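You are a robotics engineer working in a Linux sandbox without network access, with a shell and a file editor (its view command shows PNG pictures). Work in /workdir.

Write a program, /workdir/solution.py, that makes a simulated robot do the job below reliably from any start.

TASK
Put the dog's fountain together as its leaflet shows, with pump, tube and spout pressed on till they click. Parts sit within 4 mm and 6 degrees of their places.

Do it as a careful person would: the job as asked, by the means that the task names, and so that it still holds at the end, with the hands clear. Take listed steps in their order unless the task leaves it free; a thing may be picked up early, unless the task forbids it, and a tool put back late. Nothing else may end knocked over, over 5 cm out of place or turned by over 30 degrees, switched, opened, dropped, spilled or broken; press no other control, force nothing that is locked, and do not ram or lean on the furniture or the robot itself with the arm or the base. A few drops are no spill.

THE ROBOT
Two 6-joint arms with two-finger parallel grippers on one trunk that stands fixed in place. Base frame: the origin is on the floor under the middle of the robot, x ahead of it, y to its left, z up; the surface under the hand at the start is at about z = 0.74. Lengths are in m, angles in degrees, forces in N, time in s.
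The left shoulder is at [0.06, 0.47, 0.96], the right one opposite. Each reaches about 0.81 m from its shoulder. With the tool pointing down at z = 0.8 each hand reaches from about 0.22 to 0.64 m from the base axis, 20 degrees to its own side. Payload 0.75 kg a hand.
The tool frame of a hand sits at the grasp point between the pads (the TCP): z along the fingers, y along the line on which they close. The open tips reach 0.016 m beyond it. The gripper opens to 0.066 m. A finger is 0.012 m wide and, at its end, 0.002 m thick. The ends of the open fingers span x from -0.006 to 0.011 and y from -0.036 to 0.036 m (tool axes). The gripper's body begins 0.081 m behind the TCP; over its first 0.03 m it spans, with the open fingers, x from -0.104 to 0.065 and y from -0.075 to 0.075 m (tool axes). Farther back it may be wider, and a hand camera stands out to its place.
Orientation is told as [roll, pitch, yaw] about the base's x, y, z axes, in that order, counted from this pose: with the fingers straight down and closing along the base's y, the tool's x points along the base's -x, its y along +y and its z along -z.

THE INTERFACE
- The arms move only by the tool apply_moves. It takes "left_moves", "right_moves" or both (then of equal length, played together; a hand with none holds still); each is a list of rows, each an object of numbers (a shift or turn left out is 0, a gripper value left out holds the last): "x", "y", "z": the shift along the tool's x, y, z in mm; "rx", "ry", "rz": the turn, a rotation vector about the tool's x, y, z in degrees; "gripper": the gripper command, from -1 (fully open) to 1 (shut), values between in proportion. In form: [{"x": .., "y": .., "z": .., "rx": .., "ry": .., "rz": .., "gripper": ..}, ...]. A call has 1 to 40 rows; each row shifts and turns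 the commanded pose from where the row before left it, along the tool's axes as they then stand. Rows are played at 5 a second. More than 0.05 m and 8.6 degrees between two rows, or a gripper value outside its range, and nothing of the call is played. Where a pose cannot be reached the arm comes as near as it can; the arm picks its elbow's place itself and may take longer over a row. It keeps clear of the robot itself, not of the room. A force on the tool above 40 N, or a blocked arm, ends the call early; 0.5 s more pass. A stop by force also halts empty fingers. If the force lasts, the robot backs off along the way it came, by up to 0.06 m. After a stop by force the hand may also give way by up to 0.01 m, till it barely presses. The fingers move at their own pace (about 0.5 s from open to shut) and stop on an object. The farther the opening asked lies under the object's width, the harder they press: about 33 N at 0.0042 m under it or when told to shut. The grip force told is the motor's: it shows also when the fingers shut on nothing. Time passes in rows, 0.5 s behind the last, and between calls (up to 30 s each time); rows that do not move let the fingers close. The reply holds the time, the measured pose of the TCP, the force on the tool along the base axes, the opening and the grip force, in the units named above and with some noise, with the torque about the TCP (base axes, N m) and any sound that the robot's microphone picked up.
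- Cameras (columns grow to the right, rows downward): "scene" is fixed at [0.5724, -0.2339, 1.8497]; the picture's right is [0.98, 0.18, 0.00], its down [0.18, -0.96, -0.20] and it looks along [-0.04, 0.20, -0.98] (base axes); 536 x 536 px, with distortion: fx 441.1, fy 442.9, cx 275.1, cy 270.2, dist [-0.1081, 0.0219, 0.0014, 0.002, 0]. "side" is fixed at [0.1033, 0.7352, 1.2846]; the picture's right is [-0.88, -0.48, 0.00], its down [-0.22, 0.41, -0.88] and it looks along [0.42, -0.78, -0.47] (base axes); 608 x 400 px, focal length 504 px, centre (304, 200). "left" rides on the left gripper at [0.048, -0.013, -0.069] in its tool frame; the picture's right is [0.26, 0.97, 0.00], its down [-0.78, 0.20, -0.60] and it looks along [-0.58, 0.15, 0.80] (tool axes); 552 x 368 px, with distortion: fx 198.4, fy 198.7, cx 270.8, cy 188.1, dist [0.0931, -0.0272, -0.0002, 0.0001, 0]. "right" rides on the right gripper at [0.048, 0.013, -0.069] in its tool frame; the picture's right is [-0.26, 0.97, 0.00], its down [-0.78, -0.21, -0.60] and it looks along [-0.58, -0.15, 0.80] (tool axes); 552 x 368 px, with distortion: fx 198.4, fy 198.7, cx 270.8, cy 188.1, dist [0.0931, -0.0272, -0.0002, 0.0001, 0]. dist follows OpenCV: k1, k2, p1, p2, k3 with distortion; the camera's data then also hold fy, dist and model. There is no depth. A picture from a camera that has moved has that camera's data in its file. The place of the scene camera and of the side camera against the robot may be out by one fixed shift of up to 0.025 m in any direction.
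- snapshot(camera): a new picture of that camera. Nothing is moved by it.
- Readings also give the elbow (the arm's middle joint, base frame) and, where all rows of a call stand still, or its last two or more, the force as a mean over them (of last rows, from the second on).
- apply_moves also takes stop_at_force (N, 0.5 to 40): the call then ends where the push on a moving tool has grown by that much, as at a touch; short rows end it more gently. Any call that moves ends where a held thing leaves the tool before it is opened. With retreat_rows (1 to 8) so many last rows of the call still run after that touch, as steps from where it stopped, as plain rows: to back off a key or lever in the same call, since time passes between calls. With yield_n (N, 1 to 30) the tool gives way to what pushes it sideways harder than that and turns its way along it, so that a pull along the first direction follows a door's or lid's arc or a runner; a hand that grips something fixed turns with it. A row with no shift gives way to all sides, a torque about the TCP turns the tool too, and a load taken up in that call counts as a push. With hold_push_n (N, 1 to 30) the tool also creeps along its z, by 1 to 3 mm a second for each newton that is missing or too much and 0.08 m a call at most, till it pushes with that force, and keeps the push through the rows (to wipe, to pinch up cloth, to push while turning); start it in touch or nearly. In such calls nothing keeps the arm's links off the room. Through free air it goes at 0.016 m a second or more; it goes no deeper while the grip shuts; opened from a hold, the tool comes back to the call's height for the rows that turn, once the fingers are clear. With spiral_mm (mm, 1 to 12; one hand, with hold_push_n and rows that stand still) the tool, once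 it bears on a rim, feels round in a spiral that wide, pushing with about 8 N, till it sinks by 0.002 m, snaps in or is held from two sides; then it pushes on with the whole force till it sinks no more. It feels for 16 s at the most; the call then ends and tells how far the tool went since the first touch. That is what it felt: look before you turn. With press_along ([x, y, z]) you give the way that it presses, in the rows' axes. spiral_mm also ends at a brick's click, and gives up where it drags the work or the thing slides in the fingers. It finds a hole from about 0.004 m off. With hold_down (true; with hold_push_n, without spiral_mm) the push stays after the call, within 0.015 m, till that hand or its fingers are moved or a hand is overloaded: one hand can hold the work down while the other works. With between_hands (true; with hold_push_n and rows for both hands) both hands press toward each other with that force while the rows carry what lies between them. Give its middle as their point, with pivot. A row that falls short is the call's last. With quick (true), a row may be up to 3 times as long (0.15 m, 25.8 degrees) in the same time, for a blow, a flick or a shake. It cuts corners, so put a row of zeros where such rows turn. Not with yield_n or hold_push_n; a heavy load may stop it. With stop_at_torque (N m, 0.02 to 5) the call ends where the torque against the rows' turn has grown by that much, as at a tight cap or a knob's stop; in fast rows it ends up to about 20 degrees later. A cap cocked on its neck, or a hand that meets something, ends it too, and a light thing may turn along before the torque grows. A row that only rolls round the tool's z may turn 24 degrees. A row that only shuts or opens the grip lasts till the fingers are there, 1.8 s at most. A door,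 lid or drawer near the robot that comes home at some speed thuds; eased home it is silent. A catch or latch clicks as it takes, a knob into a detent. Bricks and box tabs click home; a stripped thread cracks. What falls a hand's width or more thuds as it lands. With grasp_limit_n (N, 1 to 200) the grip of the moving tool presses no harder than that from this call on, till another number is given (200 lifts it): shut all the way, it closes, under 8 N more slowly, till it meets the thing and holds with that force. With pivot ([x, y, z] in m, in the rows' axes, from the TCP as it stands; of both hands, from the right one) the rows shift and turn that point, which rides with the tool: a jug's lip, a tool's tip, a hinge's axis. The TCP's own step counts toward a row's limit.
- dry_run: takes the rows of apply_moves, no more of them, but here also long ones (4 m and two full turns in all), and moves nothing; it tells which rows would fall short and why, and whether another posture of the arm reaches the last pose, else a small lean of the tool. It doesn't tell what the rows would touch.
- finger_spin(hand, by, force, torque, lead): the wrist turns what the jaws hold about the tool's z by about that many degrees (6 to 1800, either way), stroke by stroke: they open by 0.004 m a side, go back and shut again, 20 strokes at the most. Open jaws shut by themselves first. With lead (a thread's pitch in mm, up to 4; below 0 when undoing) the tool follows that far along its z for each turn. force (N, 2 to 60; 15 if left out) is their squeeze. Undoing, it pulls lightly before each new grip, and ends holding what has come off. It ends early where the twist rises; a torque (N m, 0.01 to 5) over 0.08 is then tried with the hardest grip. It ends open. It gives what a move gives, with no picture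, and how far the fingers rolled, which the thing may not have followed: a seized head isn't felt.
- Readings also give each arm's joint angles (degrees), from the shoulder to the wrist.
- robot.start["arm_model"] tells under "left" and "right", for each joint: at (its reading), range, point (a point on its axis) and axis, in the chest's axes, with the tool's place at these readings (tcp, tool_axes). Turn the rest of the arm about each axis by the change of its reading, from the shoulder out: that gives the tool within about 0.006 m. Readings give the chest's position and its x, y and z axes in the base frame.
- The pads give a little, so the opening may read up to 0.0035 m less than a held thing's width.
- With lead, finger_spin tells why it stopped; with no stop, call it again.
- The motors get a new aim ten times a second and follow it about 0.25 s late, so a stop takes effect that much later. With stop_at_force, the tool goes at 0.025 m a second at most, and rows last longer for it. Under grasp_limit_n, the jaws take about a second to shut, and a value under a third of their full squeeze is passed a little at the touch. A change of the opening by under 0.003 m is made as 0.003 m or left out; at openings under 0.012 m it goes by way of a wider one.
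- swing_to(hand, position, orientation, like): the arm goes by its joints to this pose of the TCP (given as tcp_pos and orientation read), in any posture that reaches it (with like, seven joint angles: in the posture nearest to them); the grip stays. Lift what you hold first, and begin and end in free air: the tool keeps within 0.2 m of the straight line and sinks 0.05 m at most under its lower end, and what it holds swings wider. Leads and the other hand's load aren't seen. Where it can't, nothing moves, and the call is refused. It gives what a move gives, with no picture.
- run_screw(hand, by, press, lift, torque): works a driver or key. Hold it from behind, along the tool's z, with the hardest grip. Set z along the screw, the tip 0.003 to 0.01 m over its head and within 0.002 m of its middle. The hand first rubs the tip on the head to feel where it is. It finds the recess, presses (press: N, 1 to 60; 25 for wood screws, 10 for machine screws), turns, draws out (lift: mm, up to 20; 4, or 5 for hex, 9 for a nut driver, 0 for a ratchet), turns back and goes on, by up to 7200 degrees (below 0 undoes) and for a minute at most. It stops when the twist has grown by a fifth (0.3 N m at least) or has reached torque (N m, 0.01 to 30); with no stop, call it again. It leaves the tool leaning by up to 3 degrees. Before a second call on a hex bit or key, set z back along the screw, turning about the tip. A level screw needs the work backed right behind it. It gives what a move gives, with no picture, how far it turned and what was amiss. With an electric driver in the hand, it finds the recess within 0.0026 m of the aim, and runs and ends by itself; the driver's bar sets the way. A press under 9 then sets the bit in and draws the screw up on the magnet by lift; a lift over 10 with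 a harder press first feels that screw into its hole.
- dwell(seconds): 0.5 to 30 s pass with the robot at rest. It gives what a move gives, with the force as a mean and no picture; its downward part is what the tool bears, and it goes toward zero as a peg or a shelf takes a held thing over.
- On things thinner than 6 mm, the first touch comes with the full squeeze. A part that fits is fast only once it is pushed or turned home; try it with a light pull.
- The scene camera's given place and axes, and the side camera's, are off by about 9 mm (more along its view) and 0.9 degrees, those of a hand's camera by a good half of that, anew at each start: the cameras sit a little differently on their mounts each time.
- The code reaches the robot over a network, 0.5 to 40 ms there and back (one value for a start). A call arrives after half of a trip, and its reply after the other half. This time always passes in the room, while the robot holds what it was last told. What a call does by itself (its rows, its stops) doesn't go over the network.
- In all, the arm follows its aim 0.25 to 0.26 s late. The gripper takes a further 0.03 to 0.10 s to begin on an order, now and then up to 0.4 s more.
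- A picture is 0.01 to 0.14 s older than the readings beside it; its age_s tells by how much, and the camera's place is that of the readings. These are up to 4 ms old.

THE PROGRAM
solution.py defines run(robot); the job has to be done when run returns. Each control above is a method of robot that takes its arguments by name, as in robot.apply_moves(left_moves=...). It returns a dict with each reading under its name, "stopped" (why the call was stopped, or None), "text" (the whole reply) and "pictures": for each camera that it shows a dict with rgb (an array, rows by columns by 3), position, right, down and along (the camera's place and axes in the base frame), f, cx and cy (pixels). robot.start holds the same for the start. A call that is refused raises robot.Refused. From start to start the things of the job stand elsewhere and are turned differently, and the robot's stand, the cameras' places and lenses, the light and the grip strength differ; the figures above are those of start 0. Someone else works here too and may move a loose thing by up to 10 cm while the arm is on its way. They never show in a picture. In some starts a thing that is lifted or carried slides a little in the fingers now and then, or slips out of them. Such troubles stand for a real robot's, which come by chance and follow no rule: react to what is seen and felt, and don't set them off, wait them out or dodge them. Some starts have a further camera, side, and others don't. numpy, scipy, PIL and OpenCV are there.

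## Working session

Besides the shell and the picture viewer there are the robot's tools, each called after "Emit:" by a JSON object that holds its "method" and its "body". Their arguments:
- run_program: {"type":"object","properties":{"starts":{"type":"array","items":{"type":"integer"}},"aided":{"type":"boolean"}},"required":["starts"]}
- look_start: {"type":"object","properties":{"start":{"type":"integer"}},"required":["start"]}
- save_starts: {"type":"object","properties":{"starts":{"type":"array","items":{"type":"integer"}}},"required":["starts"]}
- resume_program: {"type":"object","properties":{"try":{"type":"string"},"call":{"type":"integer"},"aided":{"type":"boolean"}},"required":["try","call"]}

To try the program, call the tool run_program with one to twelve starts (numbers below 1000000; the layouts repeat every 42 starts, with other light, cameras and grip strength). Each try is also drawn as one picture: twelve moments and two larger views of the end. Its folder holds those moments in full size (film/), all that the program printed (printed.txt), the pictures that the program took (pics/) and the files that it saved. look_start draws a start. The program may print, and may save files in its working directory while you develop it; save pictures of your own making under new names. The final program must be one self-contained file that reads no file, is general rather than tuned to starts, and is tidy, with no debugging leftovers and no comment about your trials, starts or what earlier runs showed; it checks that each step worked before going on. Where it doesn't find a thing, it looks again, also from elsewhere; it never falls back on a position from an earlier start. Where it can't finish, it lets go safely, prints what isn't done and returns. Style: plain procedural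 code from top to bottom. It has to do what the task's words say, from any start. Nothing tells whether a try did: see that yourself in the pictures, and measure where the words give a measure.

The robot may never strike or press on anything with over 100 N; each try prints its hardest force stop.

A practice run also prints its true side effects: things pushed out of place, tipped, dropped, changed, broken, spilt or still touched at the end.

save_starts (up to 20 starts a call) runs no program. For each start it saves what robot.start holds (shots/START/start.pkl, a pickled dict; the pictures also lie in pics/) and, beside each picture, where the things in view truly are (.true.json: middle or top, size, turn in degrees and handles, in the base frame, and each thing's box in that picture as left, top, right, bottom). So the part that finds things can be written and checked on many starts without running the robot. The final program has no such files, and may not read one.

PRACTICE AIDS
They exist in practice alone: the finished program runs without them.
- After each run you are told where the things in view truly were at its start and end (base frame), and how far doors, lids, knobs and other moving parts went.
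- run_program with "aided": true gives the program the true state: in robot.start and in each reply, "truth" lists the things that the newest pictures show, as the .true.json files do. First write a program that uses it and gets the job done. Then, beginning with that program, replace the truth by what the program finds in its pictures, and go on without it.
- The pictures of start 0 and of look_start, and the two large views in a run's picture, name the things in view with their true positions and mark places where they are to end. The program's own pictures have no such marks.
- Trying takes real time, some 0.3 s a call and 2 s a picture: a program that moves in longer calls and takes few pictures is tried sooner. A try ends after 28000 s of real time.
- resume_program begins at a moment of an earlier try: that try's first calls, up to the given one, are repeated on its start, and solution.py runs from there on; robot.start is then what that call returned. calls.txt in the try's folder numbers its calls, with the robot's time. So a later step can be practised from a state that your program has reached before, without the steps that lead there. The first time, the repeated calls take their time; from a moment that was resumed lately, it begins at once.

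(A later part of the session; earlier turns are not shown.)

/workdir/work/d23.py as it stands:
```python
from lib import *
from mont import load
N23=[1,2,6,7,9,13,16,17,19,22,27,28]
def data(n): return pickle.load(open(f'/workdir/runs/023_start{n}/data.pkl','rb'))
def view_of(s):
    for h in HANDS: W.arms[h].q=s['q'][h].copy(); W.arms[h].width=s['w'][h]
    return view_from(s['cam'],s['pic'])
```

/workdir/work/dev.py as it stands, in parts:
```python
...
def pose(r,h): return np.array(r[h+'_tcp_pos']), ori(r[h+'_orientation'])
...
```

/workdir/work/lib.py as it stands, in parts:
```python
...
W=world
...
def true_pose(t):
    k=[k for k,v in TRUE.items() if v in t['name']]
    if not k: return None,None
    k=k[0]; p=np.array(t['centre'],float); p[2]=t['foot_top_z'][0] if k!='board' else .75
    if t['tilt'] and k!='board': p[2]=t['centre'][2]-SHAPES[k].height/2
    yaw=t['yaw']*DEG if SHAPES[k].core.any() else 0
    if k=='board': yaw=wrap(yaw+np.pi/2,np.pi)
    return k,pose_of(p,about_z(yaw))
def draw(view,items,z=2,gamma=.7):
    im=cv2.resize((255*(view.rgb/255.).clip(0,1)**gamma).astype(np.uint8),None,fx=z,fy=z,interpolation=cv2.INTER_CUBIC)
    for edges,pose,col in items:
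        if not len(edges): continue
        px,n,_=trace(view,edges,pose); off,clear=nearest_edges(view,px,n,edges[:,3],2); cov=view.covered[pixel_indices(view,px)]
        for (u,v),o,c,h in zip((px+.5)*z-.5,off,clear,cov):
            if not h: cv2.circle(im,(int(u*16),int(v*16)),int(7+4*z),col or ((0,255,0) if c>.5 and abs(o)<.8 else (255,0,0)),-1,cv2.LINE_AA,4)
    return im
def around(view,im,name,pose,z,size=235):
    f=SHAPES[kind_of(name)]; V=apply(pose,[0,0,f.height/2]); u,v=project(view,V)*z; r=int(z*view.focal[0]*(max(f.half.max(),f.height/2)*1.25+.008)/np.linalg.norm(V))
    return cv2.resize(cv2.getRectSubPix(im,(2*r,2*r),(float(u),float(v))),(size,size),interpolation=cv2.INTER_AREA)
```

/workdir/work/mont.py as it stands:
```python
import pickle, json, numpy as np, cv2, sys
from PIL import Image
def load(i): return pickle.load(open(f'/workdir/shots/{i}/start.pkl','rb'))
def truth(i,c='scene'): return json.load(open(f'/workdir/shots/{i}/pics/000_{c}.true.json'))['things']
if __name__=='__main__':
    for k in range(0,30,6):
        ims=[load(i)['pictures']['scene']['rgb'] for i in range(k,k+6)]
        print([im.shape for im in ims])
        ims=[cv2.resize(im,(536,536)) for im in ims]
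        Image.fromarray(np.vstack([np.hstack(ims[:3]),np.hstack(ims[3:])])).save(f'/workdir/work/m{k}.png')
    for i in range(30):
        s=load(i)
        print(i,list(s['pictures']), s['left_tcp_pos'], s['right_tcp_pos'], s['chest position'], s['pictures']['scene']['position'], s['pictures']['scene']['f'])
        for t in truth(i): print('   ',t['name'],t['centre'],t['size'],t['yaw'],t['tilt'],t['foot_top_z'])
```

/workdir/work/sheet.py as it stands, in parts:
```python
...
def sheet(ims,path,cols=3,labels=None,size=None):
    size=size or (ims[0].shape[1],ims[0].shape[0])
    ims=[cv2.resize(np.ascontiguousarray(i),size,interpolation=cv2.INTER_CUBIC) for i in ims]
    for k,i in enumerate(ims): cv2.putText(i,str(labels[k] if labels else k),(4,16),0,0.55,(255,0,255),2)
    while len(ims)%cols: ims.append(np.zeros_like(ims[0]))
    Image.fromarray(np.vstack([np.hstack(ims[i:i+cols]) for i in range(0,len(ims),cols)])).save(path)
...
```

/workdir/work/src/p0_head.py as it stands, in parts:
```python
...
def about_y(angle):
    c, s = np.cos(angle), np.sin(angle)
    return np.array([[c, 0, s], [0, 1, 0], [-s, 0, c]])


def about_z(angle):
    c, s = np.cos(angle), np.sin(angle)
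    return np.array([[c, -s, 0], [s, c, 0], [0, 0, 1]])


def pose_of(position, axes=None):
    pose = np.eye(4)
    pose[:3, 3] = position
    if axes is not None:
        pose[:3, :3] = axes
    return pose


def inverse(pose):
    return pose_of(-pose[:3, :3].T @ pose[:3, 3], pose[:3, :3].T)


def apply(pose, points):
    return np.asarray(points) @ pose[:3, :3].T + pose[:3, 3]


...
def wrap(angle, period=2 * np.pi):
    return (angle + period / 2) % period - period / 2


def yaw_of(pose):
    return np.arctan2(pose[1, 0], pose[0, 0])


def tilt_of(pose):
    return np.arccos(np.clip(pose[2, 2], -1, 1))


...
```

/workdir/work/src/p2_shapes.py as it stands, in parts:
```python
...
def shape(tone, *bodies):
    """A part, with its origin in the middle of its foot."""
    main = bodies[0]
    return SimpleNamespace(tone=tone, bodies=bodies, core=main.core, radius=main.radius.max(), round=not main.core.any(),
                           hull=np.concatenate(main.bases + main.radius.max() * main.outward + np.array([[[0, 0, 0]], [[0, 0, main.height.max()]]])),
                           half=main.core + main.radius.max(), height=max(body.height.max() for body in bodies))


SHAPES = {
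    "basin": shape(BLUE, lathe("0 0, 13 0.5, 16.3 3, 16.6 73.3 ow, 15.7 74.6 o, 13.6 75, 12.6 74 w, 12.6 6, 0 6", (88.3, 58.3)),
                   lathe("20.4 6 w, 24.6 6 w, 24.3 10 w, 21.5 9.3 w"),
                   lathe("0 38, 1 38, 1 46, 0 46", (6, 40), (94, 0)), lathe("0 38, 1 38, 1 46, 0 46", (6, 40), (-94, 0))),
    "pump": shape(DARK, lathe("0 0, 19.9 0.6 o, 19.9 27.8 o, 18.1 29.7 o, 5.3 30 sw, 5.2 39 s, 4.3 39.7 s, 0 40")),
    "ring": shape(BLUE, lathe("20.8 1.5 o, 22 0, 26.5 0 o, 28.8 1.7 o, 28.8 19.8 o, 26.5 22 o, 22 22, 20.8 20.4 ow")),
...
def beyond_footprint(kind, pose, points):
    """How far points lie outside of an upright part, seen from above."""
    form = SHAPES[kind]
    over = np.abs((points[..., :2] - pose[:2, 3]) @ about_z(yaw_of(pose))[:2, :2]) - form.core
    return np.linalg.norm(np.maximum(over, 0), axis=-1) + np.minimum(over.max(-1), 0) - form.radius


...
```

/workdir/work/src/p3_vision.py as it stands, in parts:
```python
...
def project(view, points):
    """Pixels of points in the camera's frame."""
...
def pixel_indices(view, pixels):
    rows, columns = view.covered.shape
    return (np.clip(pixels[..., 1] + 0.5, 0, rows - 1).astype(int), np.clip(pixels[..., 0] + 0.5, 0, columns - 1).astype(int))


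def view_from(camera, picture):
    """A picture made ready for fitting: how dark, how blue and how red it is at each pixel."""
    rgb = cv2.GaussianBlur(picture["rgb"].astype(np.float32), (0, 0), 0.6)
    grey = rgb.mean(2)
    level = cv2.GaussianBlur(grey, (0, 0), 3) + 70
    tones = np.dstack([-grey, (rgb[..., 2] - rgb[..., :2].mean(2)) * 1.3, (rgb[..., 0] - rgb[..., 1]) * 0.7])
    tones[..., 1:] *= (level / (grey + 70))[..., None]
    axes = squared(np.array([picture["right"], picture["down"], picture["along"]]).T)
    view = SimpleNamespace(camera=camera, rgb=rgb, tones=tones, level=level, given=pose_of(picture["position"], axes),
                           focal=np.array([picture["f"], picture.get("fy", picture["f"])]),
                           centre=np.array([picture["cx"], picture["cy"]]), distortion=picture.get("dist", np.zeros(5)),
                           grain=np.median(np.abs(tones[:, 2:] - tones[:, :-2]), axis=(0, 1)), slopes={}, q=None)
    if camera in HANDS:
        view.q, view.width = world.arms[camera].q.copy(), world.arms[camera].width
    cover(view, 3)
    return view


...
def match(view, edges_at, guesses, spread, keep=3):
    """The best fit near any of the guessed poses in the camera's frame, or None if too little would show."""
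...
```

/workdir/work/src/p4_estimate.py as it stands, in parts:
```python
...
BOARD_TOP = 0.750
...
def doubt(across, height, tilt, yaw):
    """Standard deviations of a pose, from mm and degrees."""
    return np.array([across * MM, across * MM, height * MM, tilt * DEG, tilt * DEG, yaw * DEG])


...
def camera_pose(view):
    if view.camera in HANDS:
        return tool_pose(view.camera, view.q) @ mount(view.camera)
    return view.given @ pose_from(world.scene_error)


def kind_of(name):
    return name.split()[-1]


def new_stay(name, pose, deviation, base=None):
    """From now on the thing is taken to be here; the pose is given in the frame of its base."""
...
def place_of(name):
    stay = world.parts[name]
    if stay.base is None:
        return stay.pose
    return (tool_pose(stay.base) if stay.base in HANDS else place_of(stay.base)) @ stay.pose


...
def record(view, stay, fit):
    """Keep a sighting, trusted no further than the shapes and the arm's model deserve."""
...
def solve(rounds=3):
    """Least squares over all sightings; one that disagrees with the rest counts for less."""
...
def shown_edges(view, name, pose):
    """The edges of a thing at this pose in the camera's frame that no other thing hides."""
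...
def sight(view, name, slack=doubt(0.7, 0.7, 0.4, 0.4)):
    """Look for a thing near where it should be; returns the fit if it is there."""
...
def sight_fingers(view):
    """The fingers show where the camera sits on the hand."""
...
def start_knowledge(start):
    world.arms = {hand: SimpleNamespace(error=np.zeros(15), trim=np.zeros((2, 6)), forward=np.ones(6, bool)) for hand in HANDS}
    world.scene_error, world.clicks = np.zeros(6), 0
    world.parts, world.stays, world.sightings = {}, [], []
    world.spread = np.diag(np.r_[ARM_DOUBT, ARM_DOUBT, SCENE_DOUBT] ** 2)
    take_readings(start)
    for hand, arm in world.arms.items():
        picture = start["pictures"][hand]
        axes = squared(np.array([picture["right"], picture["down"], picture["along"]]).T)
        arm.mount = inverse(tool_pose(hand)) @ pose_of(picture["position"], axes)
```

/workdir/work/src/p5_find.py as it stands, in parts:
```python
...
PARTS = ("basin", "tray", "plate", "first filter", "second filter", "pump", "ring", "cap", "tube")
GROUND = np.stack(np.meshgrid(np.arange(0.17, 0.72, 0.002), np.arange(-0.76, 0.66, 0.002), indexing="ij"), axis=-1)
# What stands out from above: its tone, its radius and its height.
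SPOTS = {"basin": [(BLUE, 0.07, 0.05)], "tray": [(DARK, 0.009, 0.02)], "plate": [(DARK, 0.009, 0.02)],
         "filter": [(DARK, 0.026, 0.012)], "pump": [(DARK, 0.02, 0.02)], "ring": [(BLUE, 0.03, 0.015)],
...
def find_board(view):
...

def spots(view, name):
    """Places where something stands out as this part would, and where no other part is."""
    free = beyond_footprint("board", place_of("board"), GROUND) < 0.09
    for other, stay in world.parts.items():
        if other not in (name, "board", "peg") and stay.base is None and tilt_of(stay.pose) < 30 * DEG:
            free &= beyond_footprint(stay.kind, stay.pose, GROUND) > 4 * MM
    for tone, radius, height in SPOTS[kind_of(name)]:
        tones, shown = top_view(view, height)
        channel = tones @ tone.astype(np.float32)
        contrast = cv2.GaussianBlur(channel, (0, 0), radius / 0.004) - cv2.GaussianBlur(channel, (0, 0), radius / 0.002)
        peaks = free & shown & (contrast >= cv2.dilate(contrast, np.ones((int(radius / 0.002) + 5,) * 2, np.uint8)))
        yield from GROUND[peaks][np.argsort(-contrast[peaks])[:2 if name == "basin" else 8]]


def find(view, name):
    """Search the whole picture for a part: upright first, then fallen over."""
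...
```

View /workdir/work/a.png

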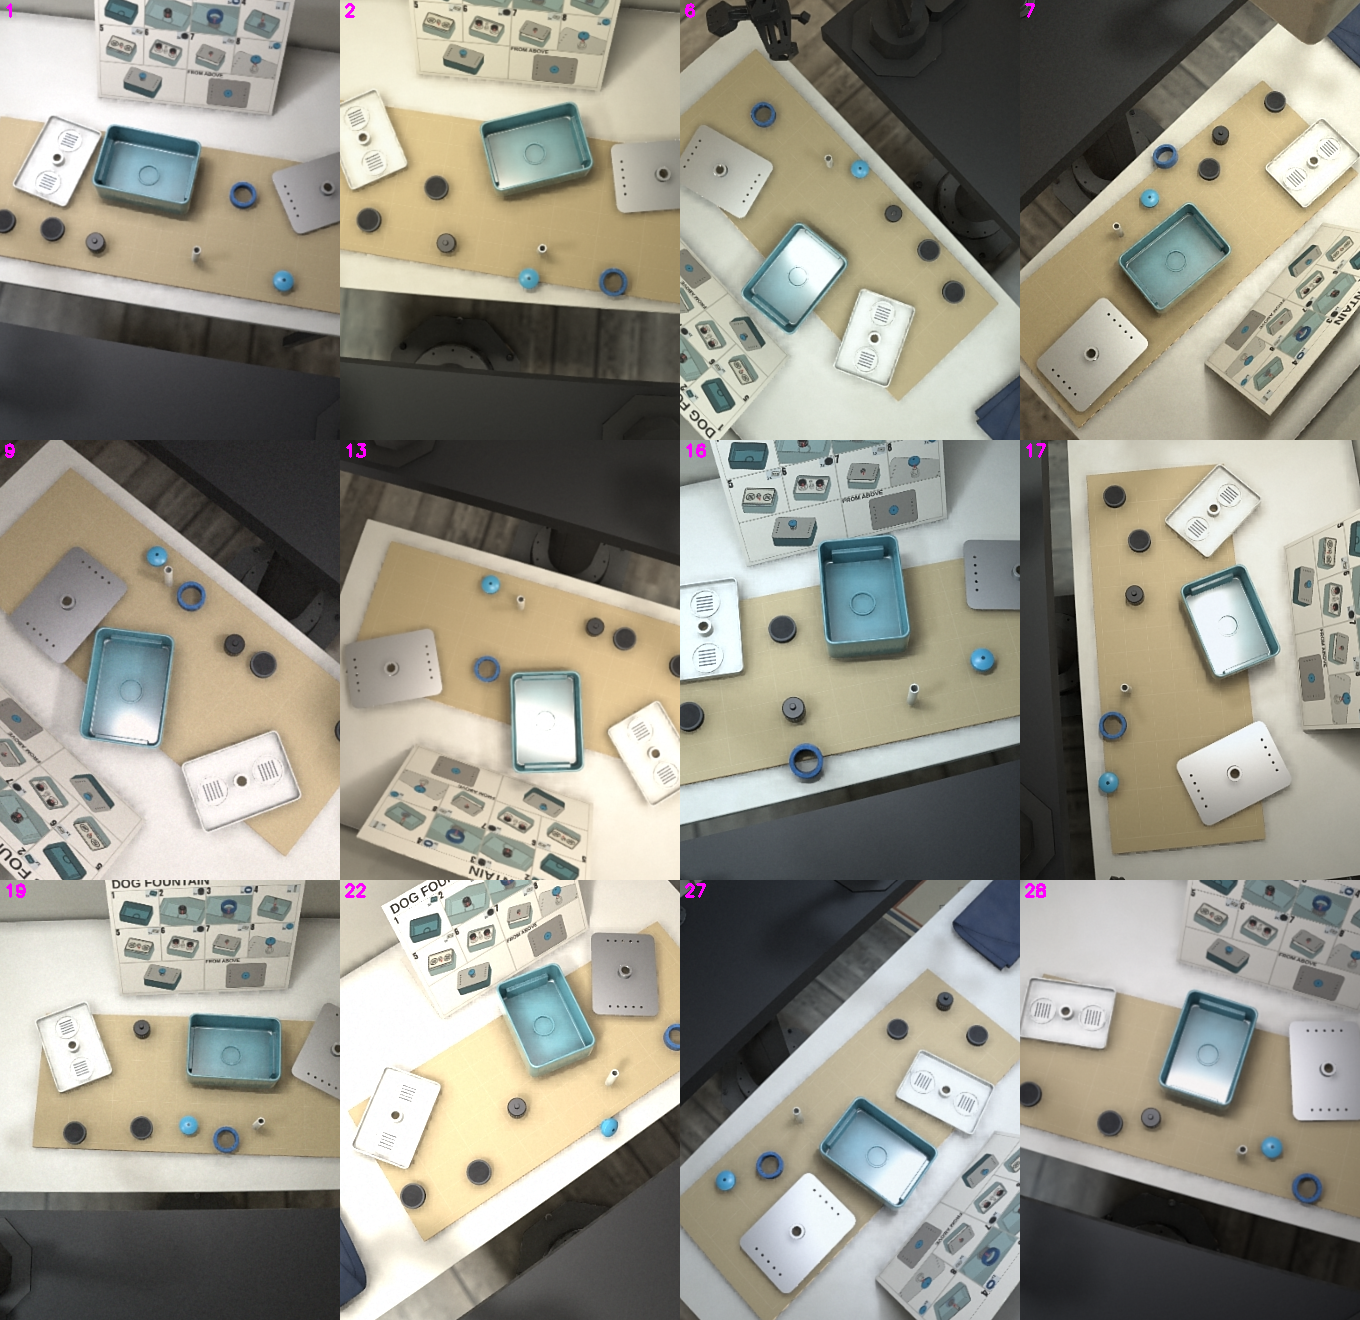

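```bash
cd /workdir/work; cat > tfind.py <<'E'
from d23 import *
from mont import truth
import collections
shares=collections.defaultdict(list)
for n in eval(sys.argv[1]):
    s=load(n); start_knowledge(s); t0=time.time()
    if len(sys.argv)>2: v=view_from('scene',s['pictures']['scene'])
    else: v=view_of(data(n)[0])
    T=[true_pose(t) for t in truth(n)]
    f=find_board(v); res={'board':f}
    for name in PARTS: res[name]=find(v,name) if f else None
    off=np.median([place_of(nm)[:2,3]-[P for k,P in T if k==nm][0][:2,3] for nm in res if res[nm] and nm in [k for k,_ in T]],axis=0)
    txt=''
    for nm,f in res.items():
        C=[P for k,P in T if k==kind_of(nm)]
        if not f: txt+=f' {nm[:4]}:'+('MISS' if C else '-'); continue
        e=min([np.linalg.norm(place_of(nm)[:2,3]-off-P[:2,3]) for P in C] or [9])*1000
        y=abs(wrap(yaw_of(place_of(nm))-yaw_of(C[0]),np.pi))/DEG if C and not SHAPES[kind_of(nm)].round else 0
        if e>12 or y>3: txt+=f' {nm[:4]}:BAD({f.share:.2f},{e:.0f},{y:.0f},t{tilt_of(place_of(nm))/DEG:.0f})'
        else: shares[kind_of(nm)].append(float(round(f.share,2)))
    print(n,f'{time.time()-t0:.0f}s',txt)
for k,v in shares.items(): print(k,len(v),sorted(v)[:7],np.median(v))
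E
python3 tfind.py N23; python3 - <<'E'
from d23 import *
ims=[];lab=[]
for n in (2,22):
  for s in data(n)[1:7]: ims.append(s['pic']['rgb']); lab.append(f"{n} {s['cam']} {s['tag']}")
sheet(ims,'a.png',3,lab,(460,306))
E
```

```text
1 4s  basi:MISS seco:BAD(0.65,12,0,t0)
2 4s  basi:MISS tray:BAD(0.77,17,3,t0) plat:BAD(0.78,15,2,t0) seco:BAD(0.62,13,0,t0) tube:BAD(0.74,177,0,t0)
6 4s 
7 4s 
9 5s  basi:MISS
13 4s  basi:MISS
16 5s  basi:MISS
17 4s  basi:BAD(0.45,42,90,t0)
19 4s 
22 5s  basi:MISS
27 4s  boar:BAD(0.45,13,1,t0) basi:BAD(0.50,40,89,t0) firs:BAD(0.70,15,0,t0) pump:BAD(0.75,14,0,t0) tube:BAD(0.66,294,0,t0)
28 4s  tube:BAD(0.68,164,0,t1)
board 11 [0.45, 0.45, 0.45, 0.5, 0.51, 0.51, 0.55] 0.51
tray 11 [0.66, 0.68, 0.73, 0.77, 0.8, 0.8, 0.81] 0.8
plate 11 [0.48, 0.76, 0.85, 0.85, 0.86, 0.87, 0.87] 0.87
filter 21 [0.59, 0.6, 0.63, 0.63, 0.64, 0.64, 0.64] 0.66
pump 11 [0.55, 0.57, 0.63, 0.64, 0.65, 0.65, 0.67] 0.65
ring 12 [0.6, 0.82, 0.82, 0.82, 0.85, 0.88, 0.89] 0.885
cap 12 [0.78, 0.86, 0.87, 0.88, 0.88, 0.88, 0.89] 0.885
tube 9 [0.58, 0.58, 0.65, 0.66, 0.68, 0.7, 0.72] 0.68
basin 4 [0.61, 0.67, 0.72, 0.75] 0.6950000000000001
```

View /workdir/work/a.png

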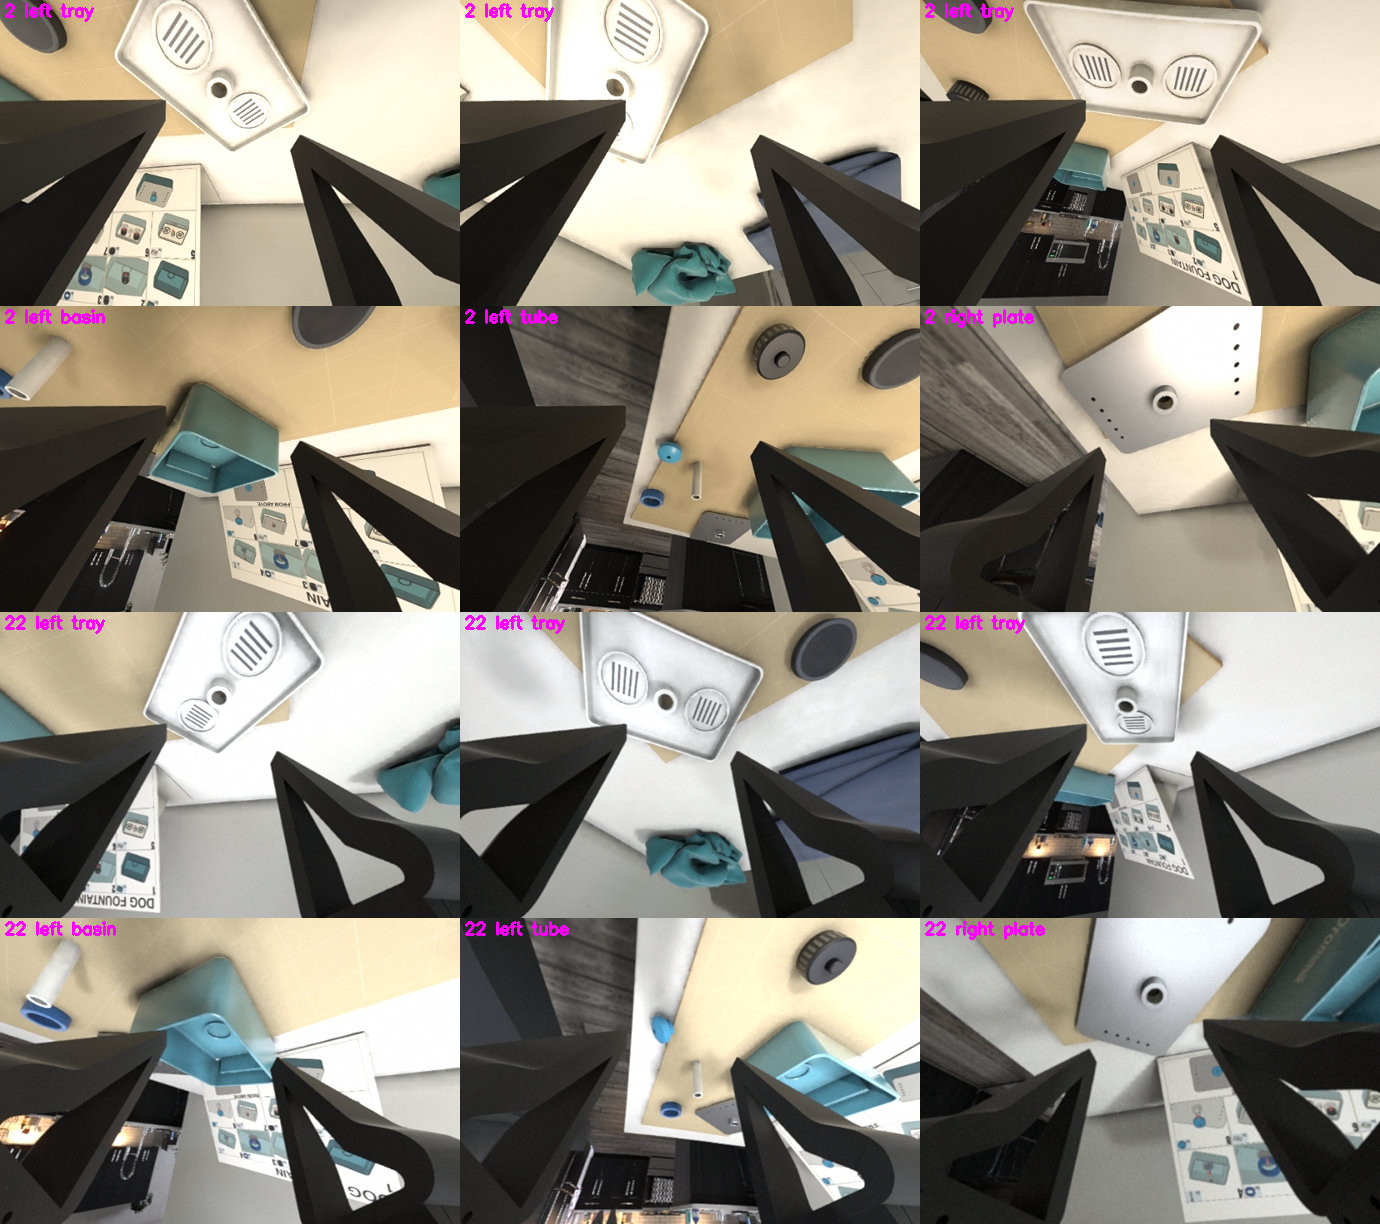

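```bash
cd /workdir/work; python3 - <<'E'
import re
s=open('src/p5_find.py').read()
s=s.replace('''        channel = tones @ tone.astype(np.float32)
        contrast = cv2.GaussianBlur(channel, (0, 0), radius / 0.004) - cv2.GaussianBlur(channel, (0, 0), radius / 0.002)
''','''        channel = tones @ tone.astype(np.float32)
        if name == "basin":
            contrast = rim_contrast(np.clip(channel, 0, 25) * shown)
        else:
            contrast = cv2.GaussianBlur(channel, (0, 0), radius / 0.004) - cv2.GaussianBlur(channel, (0, 0), radius / 0.002)
''')
s=s.replace('''def spots(view, name):''','''def rim_contrast(channel):
    """How much bluer it is just inside than just outside of the basin's outline, in the best of all turns."""
    patch = GROUND[:151, :151] - GROUND[75, 75]
    outlines = [beyond_footprint("basin", pose_of(0, about_z(yaw * DEG)), patch) for yaw in range(0, 180, 8)]
    return np.max([cv2.filter2D(channel, -1, -np.sign(outline) * (np.abs(outline) < 0.012)) for outline in outlines], axis=0)


def spots(view, name):''')
s=s.replace('"basin": [(BLUE, 0.07, 0.05)]','"basin": [(BLUE, 0.03, 0.07)]')
open('src/p5_find.py','w').write(s)
E
python3 tfind.py N23
python3 - <<'E'
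from d23 import *
ims=[];lab=[]
for n in N23:
    s=load(n); start_knowledge(s); v=view_of(data(n)[0]); find_board(v)
    for name in PARTS: f=find(v,name)
    im=draw(v,[],4); ims.append(around(v,im,'tube',f.pose,4)); lab.append(f'{n} {f.share:.2f} {f.matched:.0f}')
sheet(ims,'a.png',6,lab,(200,200))
E
```

```text
1 4s 
2 5s  tray:BAD(0.78,17,3,t0) plat:BAD(0.78,13,2,t0) seco:BAD(0.62,14,0,t0)
6 4s 
7 4s 
9 5s 
13 4s  basi:MISS
16 5s  pump:BAD(0.51,95,0,t0) ring:BAD(0.50,443,0,t0)
17 4s 
19 4s 
22 4s  cap:BAD(0.50,379,0,t0)
27 4s  boar:BAD(0.45,13,1,t0) firs:BAD(0.70,14,0,t0) pump:BAD(0.75,13,0,t0)
28 5s  tube:BAD(0.68,164,0,t1)
board 11 [0.45, 0.45, 0.45, 0.5, 0.51, 0.51, 0.55] 0.51
basin 11 [0.59, 0.61, 0.64, 0.67, 0.69, 0.71, 0.73] 0.71
tray 11 [0.66, 0.69, 0.73, 0.77, 0.8, 0.8, 0.81] 0.8
plate 11 [0.49, 0.76, 0.85, 0.85, 0.86, 0.86, 0.86] 0.86
filter 22 [0.59, 0.6, 0.63, 0.63, 0.64, 0.64, 0.64] 0.66
pump 10 [0.56, 0.57, 0.64, 0.64, 0.65, 0.65, 0.67] 0.65
ring 11 [0.59, 0.82, 0.83, 0.84, 0.88, 0.89, 0.89] 0.89
cap 11 [0.87, 0.87, 0.88, 0.88, 0.88, 0.89, 0.9] 0.89
tube 11 [0.58, 0.59, 0.6, 0.65, 0.66, 0.67, 0.69] 0.67
```

View /workdir/work/a.png

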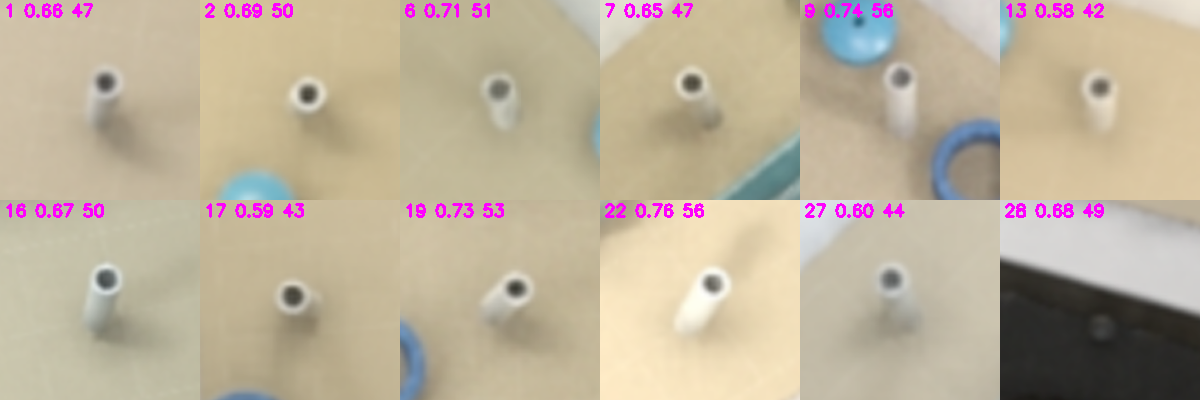

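```bash
cd /workdir/work; python3 - <<'E'
s=open('src/p2_shapes.py').read()
s=s.replace('''                           half=main.core''','''                           flesh=main.bases + main.radius.mean() * main.outward + [0, 0, main.height.mean()],
                           half=main.core''')
open('src/p2_shapes.py','w').write(s)
E
python3 - <<'E'
from d23 import *
from mont import truth
import collections
R=collections.defaultdict(list)
def colour_of(view,kind,pose):
    idx=pixel_indices(view,project(view,apply(pose,SHAPES[kind].flesh)))
    rgb=np.median(view.rgb[idx],axis=0)/np.percentile(view.rgb,92,axis=(0,1))
    return rgb.mean(),(rgb[2]-rgb[0])/(rgb[2]+rgb[0])
for n in range(30):
    s=load(n); start_knowledge(s); v=view_of(data(n)[0]) if n in N23 else view_from('scene',s['pictures']['scene']); find_board(v)
    T=[true_pose(t) for t in truth(n)]
    for name in PARTS:
        f=find(v,name); k=kind_of(name)
        if not f: continue
        e=min([np.linalg.norm(place_of(name)[:2,3]-P[:2,3]) for kk,P in T if k==kk] or [9])
        R[k,e<.05].append(colour_of(v,k,f.pose)+(f.share,))
np.set_printoptions(precision=2)
for k in sorted(R):
    a=np.array(R[k])
    if k[1]: print(k,len(a),a.min(0),np.median(a,0),a.max(0))
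    else: print(k,[tuple(np.round(x,2).tolist()) for x in a])
E
```

```text
('basin', np.True_) 29 [0.36 0.03 0.56] [0.47 0.19 0.71] [0.71 0.28 0.8 ]
('cap', np.False_) [(0.41, 0.27, 0.5)]
('cap', np.True_) 28 [0.46 0.39 0.59] [0.61 0.42 0.89] [0.72 0.44 0.9 ]
('filter', np.False_) [(0.44, 0.02, 0.48)]
('filter', np.True_) 57 [ 0.2  -0.01  0.54] [0.26 0.04 0.67] [0.32 0.06 0.73]
('plate', np.True_) 26 [ 0.49 -0.04  0.49] [0.74 0.01 0.86] [1.03 0.03 0.95]
('pump', np.False_) [(0.24, 0.02, 0.47), (0.22, 0.41, 0.61), (0.17, -0.03, 0.48), (0.41, -0.07, 0.51), (0.23, 0.01, 0.51), (0.57, -0.09, 0.58), (0.21, 0.35, 0.69)]
('pump', np.True_) 21 [ 0.25 -0.02  0.56] [0.39 0.03 0.7 ] [0.54 0.07 0.8 ]
('ring', np.False_) [(0.3, 0.29, 0.58), (0.37, 0.22, 0.49), (0.36, 0.34, 0.5)]
('ring', np.True_) 25 [0.38 0.32 0.59] [0.46 0.37 0.88] [0.51 0.41 0.94]
('tray', np.True_) 29 [ 0.58 -0.02  0.49] [ 0.93 -0.    0.77] [1.   0.01 0.85]
('tube', np.False_) [(0.32, 0.02, 0.57), (0.89, -0.01, 0.53), (0.75, -0.13, 0.51), (0.42, 0.0, 0.56), (0.53, -0.04, 0.58), (0.3, 0.01, 0.49), (0.1, -0.14, 0.68)]
('tube', np.True_) 23 [ 0.17 -0.15  0.47] [ 0.63 -0.06  0.66] [0.92 0.02 0.78]
```

```bash
cd /workdir/work; cat > src/p5_find.py <<'E'
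# ---------------------------------------------------------------- finding things

PARTS = ("basin", "tray", "plate", "first filter", "second filter", "pump", "ring", "cap", "tube")
GROUND = np.stack(np.meshgrid(np.arange(0.17, 0.72, 0.002), np.arange(-0.76, 0.66, 0.002), indexing="ij"), axis=-1)
# What stands out from above: its tone, its radius and its height.
SPOTS = {"basin": [(BLUE, 0.03, 0.07)], "tray": [(DARK, 0.009, 0.02)], "plate": [(DARK, 0.009, 0.02)],
         "filter": [(DARK, 0.026, 0.012)], "pump": [(DARK, 0.02, 0.02)], "ring": [(BLUE, 0.03, 0.015)],
         "cap": [(BLUE, 0.02, 0.018)], "tube": [(DARK, 0.005, 0.075), (BLUE, 0.01, 0.05)]}
# The least and the most brightness and blueness of each part, against the white in the picture.
COLOURS = {"basin": (0.15, 1.1, -0.03, 0.6), "tray": (0.4, 2, -0.2, 0.2), "plate": (0.3, 2, -0.2, 0.2),
           "filter": (0.05, 0.42, -0.15, 0.2), "pump": (0.1, 0.6, -0.15, 0.2), "ring": (0.15, 0.7, 0.22, 0.9),
           "cap": (0.3, 1.1, 0.25, 0.9), "tube": (0.38, 2, -0.22, 0.15), "board": (0, 9, -1, 1)}
# How a round part may lie when it has fallen over: its tilt and the height of its middle.
FALLEN = {"tube": (90 * DEG, 0.008), "pump": (90 * DEG, 0.02), "cap": (50 * DEG, 0.012), "ring": (20 * DEG, 0.01),
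          "filter": (15 * DEG, 0.007)}


def top_view(view, height):
    """The tones as seen from straight above at this height, and where the picture has any."""
    points = apply(inverse(camera_pose(view)), np.dstack([GROUND, np.full(GROUND.shape[:2], BOARD_TOP + height)]))
    pixels = project(view, points)
    shown = ~view.covered[pixel_indices(view, pixels)] & (np.linalg.norm(points[..., :2], axis=-1) < 1.5 * points[..., 2])
    return cv2.remap(view.tones, pixels.astype(np.float32), None, cv2.INTER_LINEAR, borderMode=cv2.BORDER_REPLICATE), shown


def right_colour(view, kind, pose):
    where = pixel_indices(view, project(view, apply(pose, SHAPES[kind].flesh)))
    if view.covered[where].all():
        return True
    red, green, blue = np.median(view.rgb[where][~view.covered[where]], axis=0) / view.white
    darkest, brightest, least, most = COLOURS[kind]
    return darkest < (red + green + blue) / 3 < brightest and least < (blue - red) / (blue + red + 1e-6) < most


def best_fit(view, name, groups, deviation):
    """The best fit of the right colour, from one search near each group of guessed poses."""
    camera = inverse(camera_pose(view))
    fits = [match(view, lambda pose: shown_edges(view, name, pose), [camera @ guess for guess in group], np.diag(deviation ** 2))
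            for group in groups]
    return max((fit for fit in fits if fit and right_colour(view, kind_of(name), fit.pose)),
               key=lambda fit: fit.share * fit.matched ** 0.1, default=None)


def resting(kind, pose):
    """What to expect of a loose part that is seen at this pose: its pose and the doubt about it."""
    if kind == "board" or tilt_of(pose) < 12 * DEG and beyond_footprint("board", place_of("board"), pose[:3, 3]) < -10 * MM:
        return pose_of([pose[0, 3], pose[1, 3], BOARD_TOP], about_z(yaw_of(pose))), doubt(8, 0.3, 0.2, 3)
    return pose, doubt(8, 7, 12, 3)


def adopt(view, name, fit):
    record(view, new_stay(name, *resting(kind_of(name), camera_pose(view) @ fit.pose)), fit)
    solve()


def find_board(view):
    tones, shown = top_view(view, 0)
    bright = shown & (tones[..., 0] < 0.55 * np.percentile(tones[shown][:, 0], 20))
    yellow = np.clip(128 + 200 * tones[..., 1] / np.minimum(tones[..., 0], -1), 108, 255).astype(np.uint8)
    limit = cv2.threshold(yellow[bright], 0, 255, cv2.THRESH_OTSU)[0]
    beige = cv2.morphologyEx((bright & (yellow > limit)).astype(np.uint8), cv2.MORPH_OPEN, np.ones((5, 5), np.uint8))
    cover_of_board = cv2.boxFilter(beige.astype(np.float32), -1, (430, 165), borderType=cv2.BORDER_CONSTANT)
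    x, y = GROUND[np.unravel_index(np.argmax(cover_of_board), beige.shape)]
    groups = [[pose_of([x, y + shift, BOARD_TOP], about_z(yaw * DEG)) for yaw in (-4, 0, 4)] for shift in (-0.04, 0, 0.04)]
    fit = best_fit(view, "board", groups, doubt(15, 12, 0.1, 2))
    if fit and fit.share > 0.2:
        adopt(view, "board", fit)
        return fit


def rim_contrast(channel):
    """How much bluer it is just inside than just outside of the basin's outline, in the best of all turns."""
    patch = GROUND[:151, :151] - GROUND[75, 75]
    outlines = [beyond_footprint("basin", pose_of(0, about_z(yaw * DEG)), patch) for yaw in range(0, 180, 8)]
    return np.max([cv2.filter2D(channel, -1, -np.sign(outline) * (np.abs(outline) < 0.012)) for outline in outlines], axis=0)


def spots(view, name):
    """Places where something stands out as this part would, and where no other part is."""
    free = beyond_footprint("board", place_of("board"), GROUND) < 0.06
    for other, stay in world.parts.items():
        if other not in (name, "board", "peg") and stay.base is None and tilt_of(stay.pose) < 30 * DEG:
            free &= beyond_footprint(stay.kind, stay.pose, GROUND) > 4 * MM
    for kind, place in world.refuted:
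        if kind == kind_of(name):
            free &= np.linalg.norm(GROUND - place[:2], axis=-1) > 0.02
    for tone, radius, height in SPOTS[kind_of(name)]:
        tones, shown = top_view(view, height)
        channel = tones @ tone.astype(np.float32)
        if name == "basin":
            contrast = rim_contrast(np.clip(channel, 0, 25) * shown)
        else:
            contrast = cv2.GaussianBlur(channel, (0, 0), radius / 0.004) - cv2.GaussianBlur(channel, (0, 0), radius / 0.002)
        peaks = free & shown & (contrast >= cv2.dilate(contrast, np.ones((int(radius / 0.002) + 5,) * 2, np.uint8)))
        yield from GROUND[peaks][np.argsort(-contrast[peaks])[:3 if name == "basin" else 8]]


def find(view, name):
    """Search the whole picture for a part, upright or fallen over."""
    kind = kind_of(name)
    form, places = SHAPES[kind], list(spots(view, name))
    yaws = [0] if form.round else np.arange(0, 180, 12) * DEG
    groups = [[pose_of([x, y, BOARD_TOP], about_z(yaw)) for yaw in yaws] for x, y in places]
    fit = best_fit(view, name, groups, doubt(8 if kind == "basin" else 4, 3, 0.5, 0.01 if form.round else 4))
    if kind in FALLEN and not (fit and fit.share > 0.56):
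        tilt, height = FALLEN[kind]
        groups = [[pose_of([x, y, BOARD_TOP + height], about_z(yaw * DEG) @ about_y(tilt)) @ pose_of([0, 0, -form.height / 2])
                   for yaw in range(0, 360, 20)] for x, y in places]
        fallen = best_fit(view, name, groups, doubt(5, 6, 5, 0.01))
        if fallen and fallen.share > (fit.share if fit else 0.45) + 0.08:
            fit = fallen
    if fit and fit.share > 0.45:
        adopt(view, name, fit)
        return fit
E
sed -i 's/grain=np.median(np.abs(tones\[:, 2:\] - tones\[:, :-2\]), axis=(0, 1)), slopes={}, q=None)/grain=np.median(np.abs(tones[:, 2:] - tones[:, :-2]), axis=(0, 1)),\n                           white=np.percentile(rgb[::3, ::3], 92, axis=(0, 1)), slopes={}, q=None)/' src/p3_vision.py
sed -i 's/world.parts, world.stays, world.sightings = {}, \[\], \[\]/world.parts, world.stays, world.sightings, world.refuted = {}, [], [], []/' src/p4_estimate.py
python3 tfind.py N23
```

```text
1 6s  pump:BAD(0.65,16,0,t84)
2 6s 
6 5s 
7 6s 
9 6s 
13 6s 
16 9s  pump:BAD(0.63,14,0,t88)
17 6s 
19 5s 
22 7s 
27 6s 
28 6s 
board 12 [0.66, 0.67, 0.68, 0.71, 0.72, 0.72, 0.75] 0.735
basin 12 [0.64, 0.65, 0.69, 0.69, 0.7, 0.71, 0.73] 0.72
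tray 12 [0.69, 0.76, 0.79, 0.8, 0.81, 0.81, 0.81] 0.81
plate 12 [0.8, 0.85, 0.86, 0.87, 0.87, 0.88, 0.89] 0.885
filter 24 [0.6, 0.6, 0.6, 0.61, 0.62, 0.64, 0.64] 0.655
ring 12 [0.59, 0.8, 0.81, 0.85, 0.89, 0.89, 0.89] 0.89
cap 12 [0.76, 0.87, 0.88, 0.88, 0.89, 0.89, 0.89] 0.89
tube 12 [0.57, 0.58, 0.58, 0.62, 0.64, 0.66, 0.67] 0.665
pump 10 [0.65, 0.66, 0.67, 0.67, 0.73, 0.75, 0.75] 0.74
```

```bash
cd /workdir/work; python3 - <<'E'
from d23 import *
ims=[];lab=[]
for n in (1,16,22,7):
    s=load(n); start_knowledge(s); v=view_of(data(n)[0]); find_board(v)
    for name in PARTS:
        if name=='pump':
            pl=list(spots(v,name)); f=best_fit(v,name,[[pose_of([x,y,BOARD_TOP])] for x,y in pl],doubt(4,3,.5,.01))
            if n in(1,16):
              im=draw(v,[(shown_edges(v,name,f.pose),f.pose,None)],8); ims.append(around(v,im,name,f.pose,8)); lab.append(f'{n} {f.share:.2f} {f.matched:.0f}')
        f=find(v,name)
        if name in ('ring','cap') and n!=1:
            im=draw(v,[(shown_edges(v,name,f.pose),f.pose,None)],8); ims.append(around(v,im,name,f.pose,8)); lab.append(f'{n} {f.share:.2f} t{tilt_of(place_of(name))/DEG:.0f}')
sheet(ims,'a.png',4,lab)
E
```

```text
(no output)
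```

View /workdir/work/a.png

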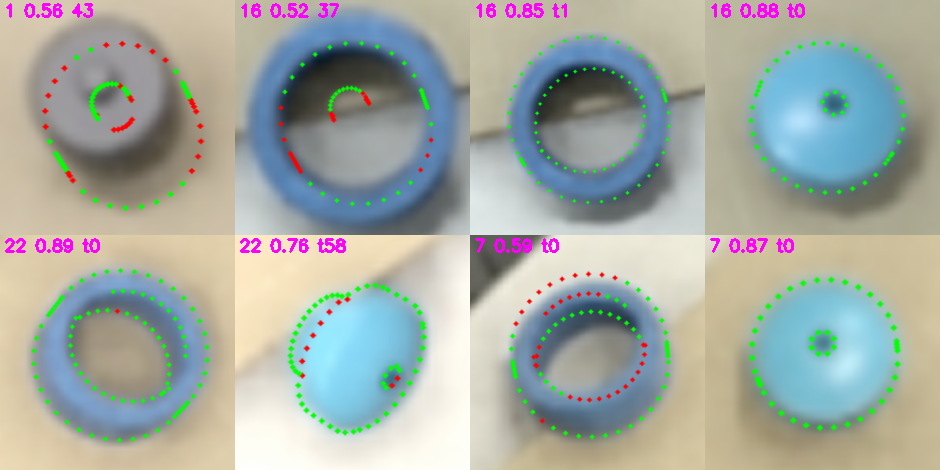

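```bash
cd /workdir/work; python3 - <<'E'
s=open('src/p5_find.py').read()
s=s.replace('"first filter", "second filter", "pump", "ring", "cap", "tube")','"ring", "cap", "first filter", "second filter", "pump", "tube")')
s=s.replace('doubt(8 if kind == "basin" else 4, 3,','doubt(8 if kind == "basin" else 6, 3,')
s=s.replace('doubt(8, 0.3, 0.2, 3)','doubt(50, 0.3, 0.2, 20)').replace('doubt(8, 7, 12, 3)','doubt(50, 7, 12, 20)')
open('src/p5_find.py','w').write(s)
E
cat > tboot.py <<'E'
from d23 import *
from mont import truth
for n in eval(sys.argv[1]):
    s=load(n); start_knowledge(s); D=data(n); v=view_of(D[0]); find_board(v)
    for name in PARTS: find(v,name)
    t0=time.time(); print(n)
    for k,d in enumerate(D[1:]):
        v=view_of(d); txt=''
        if k%5<2: f=sight_fingers(v); txt+=f' fing {f.share if f else 0:.2f}'
        names=sorted(PARTS,key=lambda nm:-SHAPES[kind_of(nm)].half[0]/np.linalg.norm(place_of(nm)[:3,3]-camera_pose(v)[:3,3])**2)
        for nm in names:
            f=sight(v,nm)
            if f:
                ok=f.surprise<25
                txt+=f' {nm[:4]}:{f.share:.2f}/{f.matched:.0f}/{f.surprise:.0f}'+('' if ok else '!')
                if ok: record(v,W.parts[nm],f); solve()
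        if len(sys.argv)>2: print('  ',d['cam'][0],txt)
    T=[true_pose(t) for t in D[-1]['truth']+D[0]['truth']]; E=[]
    for nm in PARTS:
        C=[P for k,P in T if k==kind_of(nm)]; P=min(C,key=lambda P:np.linalg.norm(P[:2,3]-place_of(nm)[:2,3])); E.append((place_of(nm)[:2,3]-P[:2,3])*1000)
    E=np.array(E); print('  off',E.mean(0),'err',np.linalg.norm(E-np.median(E,0),axis=1),'tilt',np.array([tilt_of(place_of(nm))/DEG for nm in ('ring','cap')]),'n',[sum(x.stay is W.parts[nm] for x in W.sightings) for nm in PARTS],f'{time.time()-t0:.0f}s')
E
python3 tboot.py "[2,7]" v; python3 tboot.py N23 | paste - -; grep -rhi "stopped\|fell short\|falls short" /workdir/runs/*/log.txt /workdir/runs/*/printed.txt 2>/dev/null | cut -c1-260 | sed 's/[0-9]\+/N/g' | sort | uniq -c | sort -rn | head -8
```

```text
2
   l  fing 0.56 tray:0.87/317/4 seco:0.76/39/0
   l  fing 0.57 tray:0.85/189/4
   l  tray:0.90/369/10 basi:0.78/53/1 firs:0.58/24/0 pump:0.77/17/1
   l  basi:0.86/147/13 seco:0.88/35/7 tube:0.86/66/4
   l  basi:0.62/38/2 pump:0.70/55/8 plat:0.63/162/1 seco:0.80/41/3 cap:0.87/53/1 ring:0.83/62/1 tube:0.75/58/9
   r  fing 0.71 plat:0.89/215/2
   r  fing 0.70 plat:0.80/157/5 basi:0.72/120/2 tray:0.58/140/2
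   r  plat:0.85/189/1
   r  basi:0.76/121/1 plat:0.81/48/1 tray:0.80/26/5 seco:0.54/23/0
   r  basi:0.75/121/14 plat:0.82/109/3 ring:0.90/70/2 cap:0.82/30/0 pump:0.81/70/1 tube:0.80/60/1
  off [-2.6 -2.6] err [0.9 1.6 3.3 2.6 1.  1.4 0.3 1.1 1. ] tilt [0.  0.5] n [7, 6, 7, 3, 3, 2, 5, 4, 4] 2s
7
   l  fing 0.73 tray:0.90/323/3
   l  fing 0.74 tray:0.87/311/4 firs:0.84/54/1
   l  tray:0.86/327/12 basi:0.70/32/1 pump:0.86/65/1 seco:0.62/47/0 ring:0.69/32/14
   l  basi:0.82/130/4 plat:0.70/17/1 tube:0.86/66/0
   l  basi:0.81/85/10 ring:0.74/13/2 plat:0.55/107/11 cap:0.86/43/0 tube:0.76/59/8
   r  fing 0.58 plat:0.89/207/1
   r  fing 0.61 plat:0.80/141/1 basi:0.87/92/2 tray:0.62/174/1
   r  plat:0.81/173/10
   r  basi:0.83/132/0 plat:0.76/54/1 seco:0.56/29/1
   r  basi:0.82/140/10 plat:0.74/102/8 cap:0.81/41/5 ring:0.69/21/2 seco:0.50/13/2 tube:0.82/61/3
  off [ 4.9 -2.2] err [0.5 0.5 1.4 3.1 0.5 2.9 1.  0.5 0.5] tilt [15.2  0. ] n [7, 5, 8, 4, 3, 2, 4, 2, 4] 2s
1	  off [ 2.9 -4. ] err [0.3 0.4 2.2 1.1 0.5 0.4 0.3 0.1 0.8] tilt [0. 0.] n [8, 6, 6, 5, 3, 3, 3, 3, 3] 2s
2	  off [-2.6 -2.6] err [0.9 1.6 3.3 2.6 1.  1.4 0.3 1.1 1. ] tilt [0.  0.5] n [7, 6, 7, 3, 3, 2, 5, 4, 4] 2s
6	  off [3.7 2.4] err [1.2 1.6 1.3 1.  0.  0.4 0.7 0.4 0.7] tilt [0. 0.] n [7, 7, 8, 6, 3, 1, 3, 3, 4] 2s
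7	  off [ 4.9 -2.2] err [0.5 0.5 1.4 3.1 0.5 2.9 1.  0.5 0.5] tilt [15.2  0. ] n [7, 5, 8, 4, 3, 2, 4, 2, 4] 2s
9	  off [3.7 1.4] err [0.8 2.3 1.1 0.4 0.7 3.6 1.4 1.5 0.1] tilt [0. 0.] n [9, 7, 8, 4, 4, 3, 3, 4, 3] 2s
13	  off [ 2.3 -1.4] err [1.  1.7 1.2 0.4 0.9 1.7 0.8 0.  0.5] tilt [0. 0.] n [7, 7, 8, 6, 3, 3, 2, 2, 3] 2s
16	  off [-3.1 -2.2] err [0.1 0.6 1.4 0.9 1.2 0.4 0.2 0.4 0.5] tilt [0.6 0. ] n [7, 7, 7, 1, 4, 4, 5, 3, 4] 2s
17	  off [-4.4  0.3] err [0.6 0.6 0.5 0.6 2.  0.  0.6 0.9 0.3] tilt [0.  2.2] n [7, 6, 7, 3, 3, 2, 2, 3, 4] 2s
19	  off [ 6. -3.] err [0.4 2.  2.9 0.7 1.8 2.8 1.9 1.6 0.5] tilt [0. 0.] n [8, 5, 8, 3, 3, 2, 4, 5, 3] 2s
22	  off [10.8 -2.3] err [ 0.3  0.8  1.7  1.4 11.1  0.7  1.4  0.3  0.4] tilt [ 0.  56.4] n [9, 6, 8, 5, 2, 2, 2, 2, 4] 2s
27	  off [-4.3  2.5] err [0.3 1.5 1.1 1.4 1.4 1.5 1.2 1.3 0.4] tilt [0. 0.] n [8, 7, 8, 5, 4, 5, 4, 3, 3] 2s
28	  off [4.4 4.5] err [0.7 2.5 1.8 1.3 1.6 0.9 2.4 0.7 0.4] tilt [0. 0.] n [7, 6, 8, 3, 5, 3, 2, 3, 3] 1s
      4    !! N stopped in row N (left hand): the held thing left the tool; the commanded pose is now the measured one stopped in row N (left hand): the held thing left the tool; the commanded pose is now the measured one
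      3 exp.Trouble: the left arm was stopped: stopped in row N (left hand): the held thing left the tool; the commanded pose is now the measured one
      2 exp.Trouble: the left arm was stopped: stopped in row N (left hand): the force on the tool passed its limit at N N (the readings are from after the stop); the commanded pose is now the measured one
      1 {'stopped': None, 'text': 'right hand would fall short: row N (row N: the arm is stretched; short by N.N m and N.N degrees; no clear posture reaches the last pose from here)', 'right hand would fall short': 'row N (row N: the arm is stretched; short by N.N
      1 taken dict_keys(['stopped', 'text', 'taken', 'truth', 'pictures']) N.N
      1 dict_keys(['stopped', 'text', 'time_s', 'left_tcp_pos', 'left_orientation', 'left_wrist_force', 'left_torque', 'left_gripper_width', 'left_grip_force', 'left_joint angles', 'left_elbow', 'right_tcp_pos', 'right_orientation', 'right_wrist_force', 'right_torque'
      1 dict_keys(['stopped', 'text', 'time_s', 'left_tcp_pos', 'left_orientation', 'left_wrist_force', 'left_mean force', 'left_torque', 'left_gripper_width', 'left_grip_force', 'left_joint angles', 'left_elbow', 'right_tcp_pos', 'right_orientation', 'right_wrist_for
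      1    !! N stopped in row N (left hand): the force on the tool passed its limit at N N (the readings are from after the stop); the commanded pose is now the measured one stops so far: N, the hardest at N N stopped in row N (left hand): the force on the tool pa
```

```bash
cd /workdir/work; python3 - <<'E'
from d23 import *
from mont import truth
L=[]
for n in range(30):
    for t in truth(n):
        if true_pose(t)[0] is None and 'leaflet' not in t['name']: L.append((t['foot_top_z'][1],n,t['name'],t['centre'][:2],t['size']))
for l in sorted(L,reverse=True)[:8]: print(l)
print(min((abs(l[3][1])-max(l[4][:2])/2,l) for l in L))
print(sorted((round(t['centre'][0],2)) for n in range(30) for t in truth(n) if 'leaflet' in t['name']))
E
```

```text
(0.772, 3, 'folded blue shorts', [0.462, 0.745], [0.317, 0.278, 0.016])
(0.758, 3, 'folded grey shorts', [0.454, 0.742], [0.317, 0.278, 0.016])
(0.5835, (0.758, 3, 'folded grey shorts', [0.454, 0.742], [0.317, 0.278, 0.016]))
[]
```

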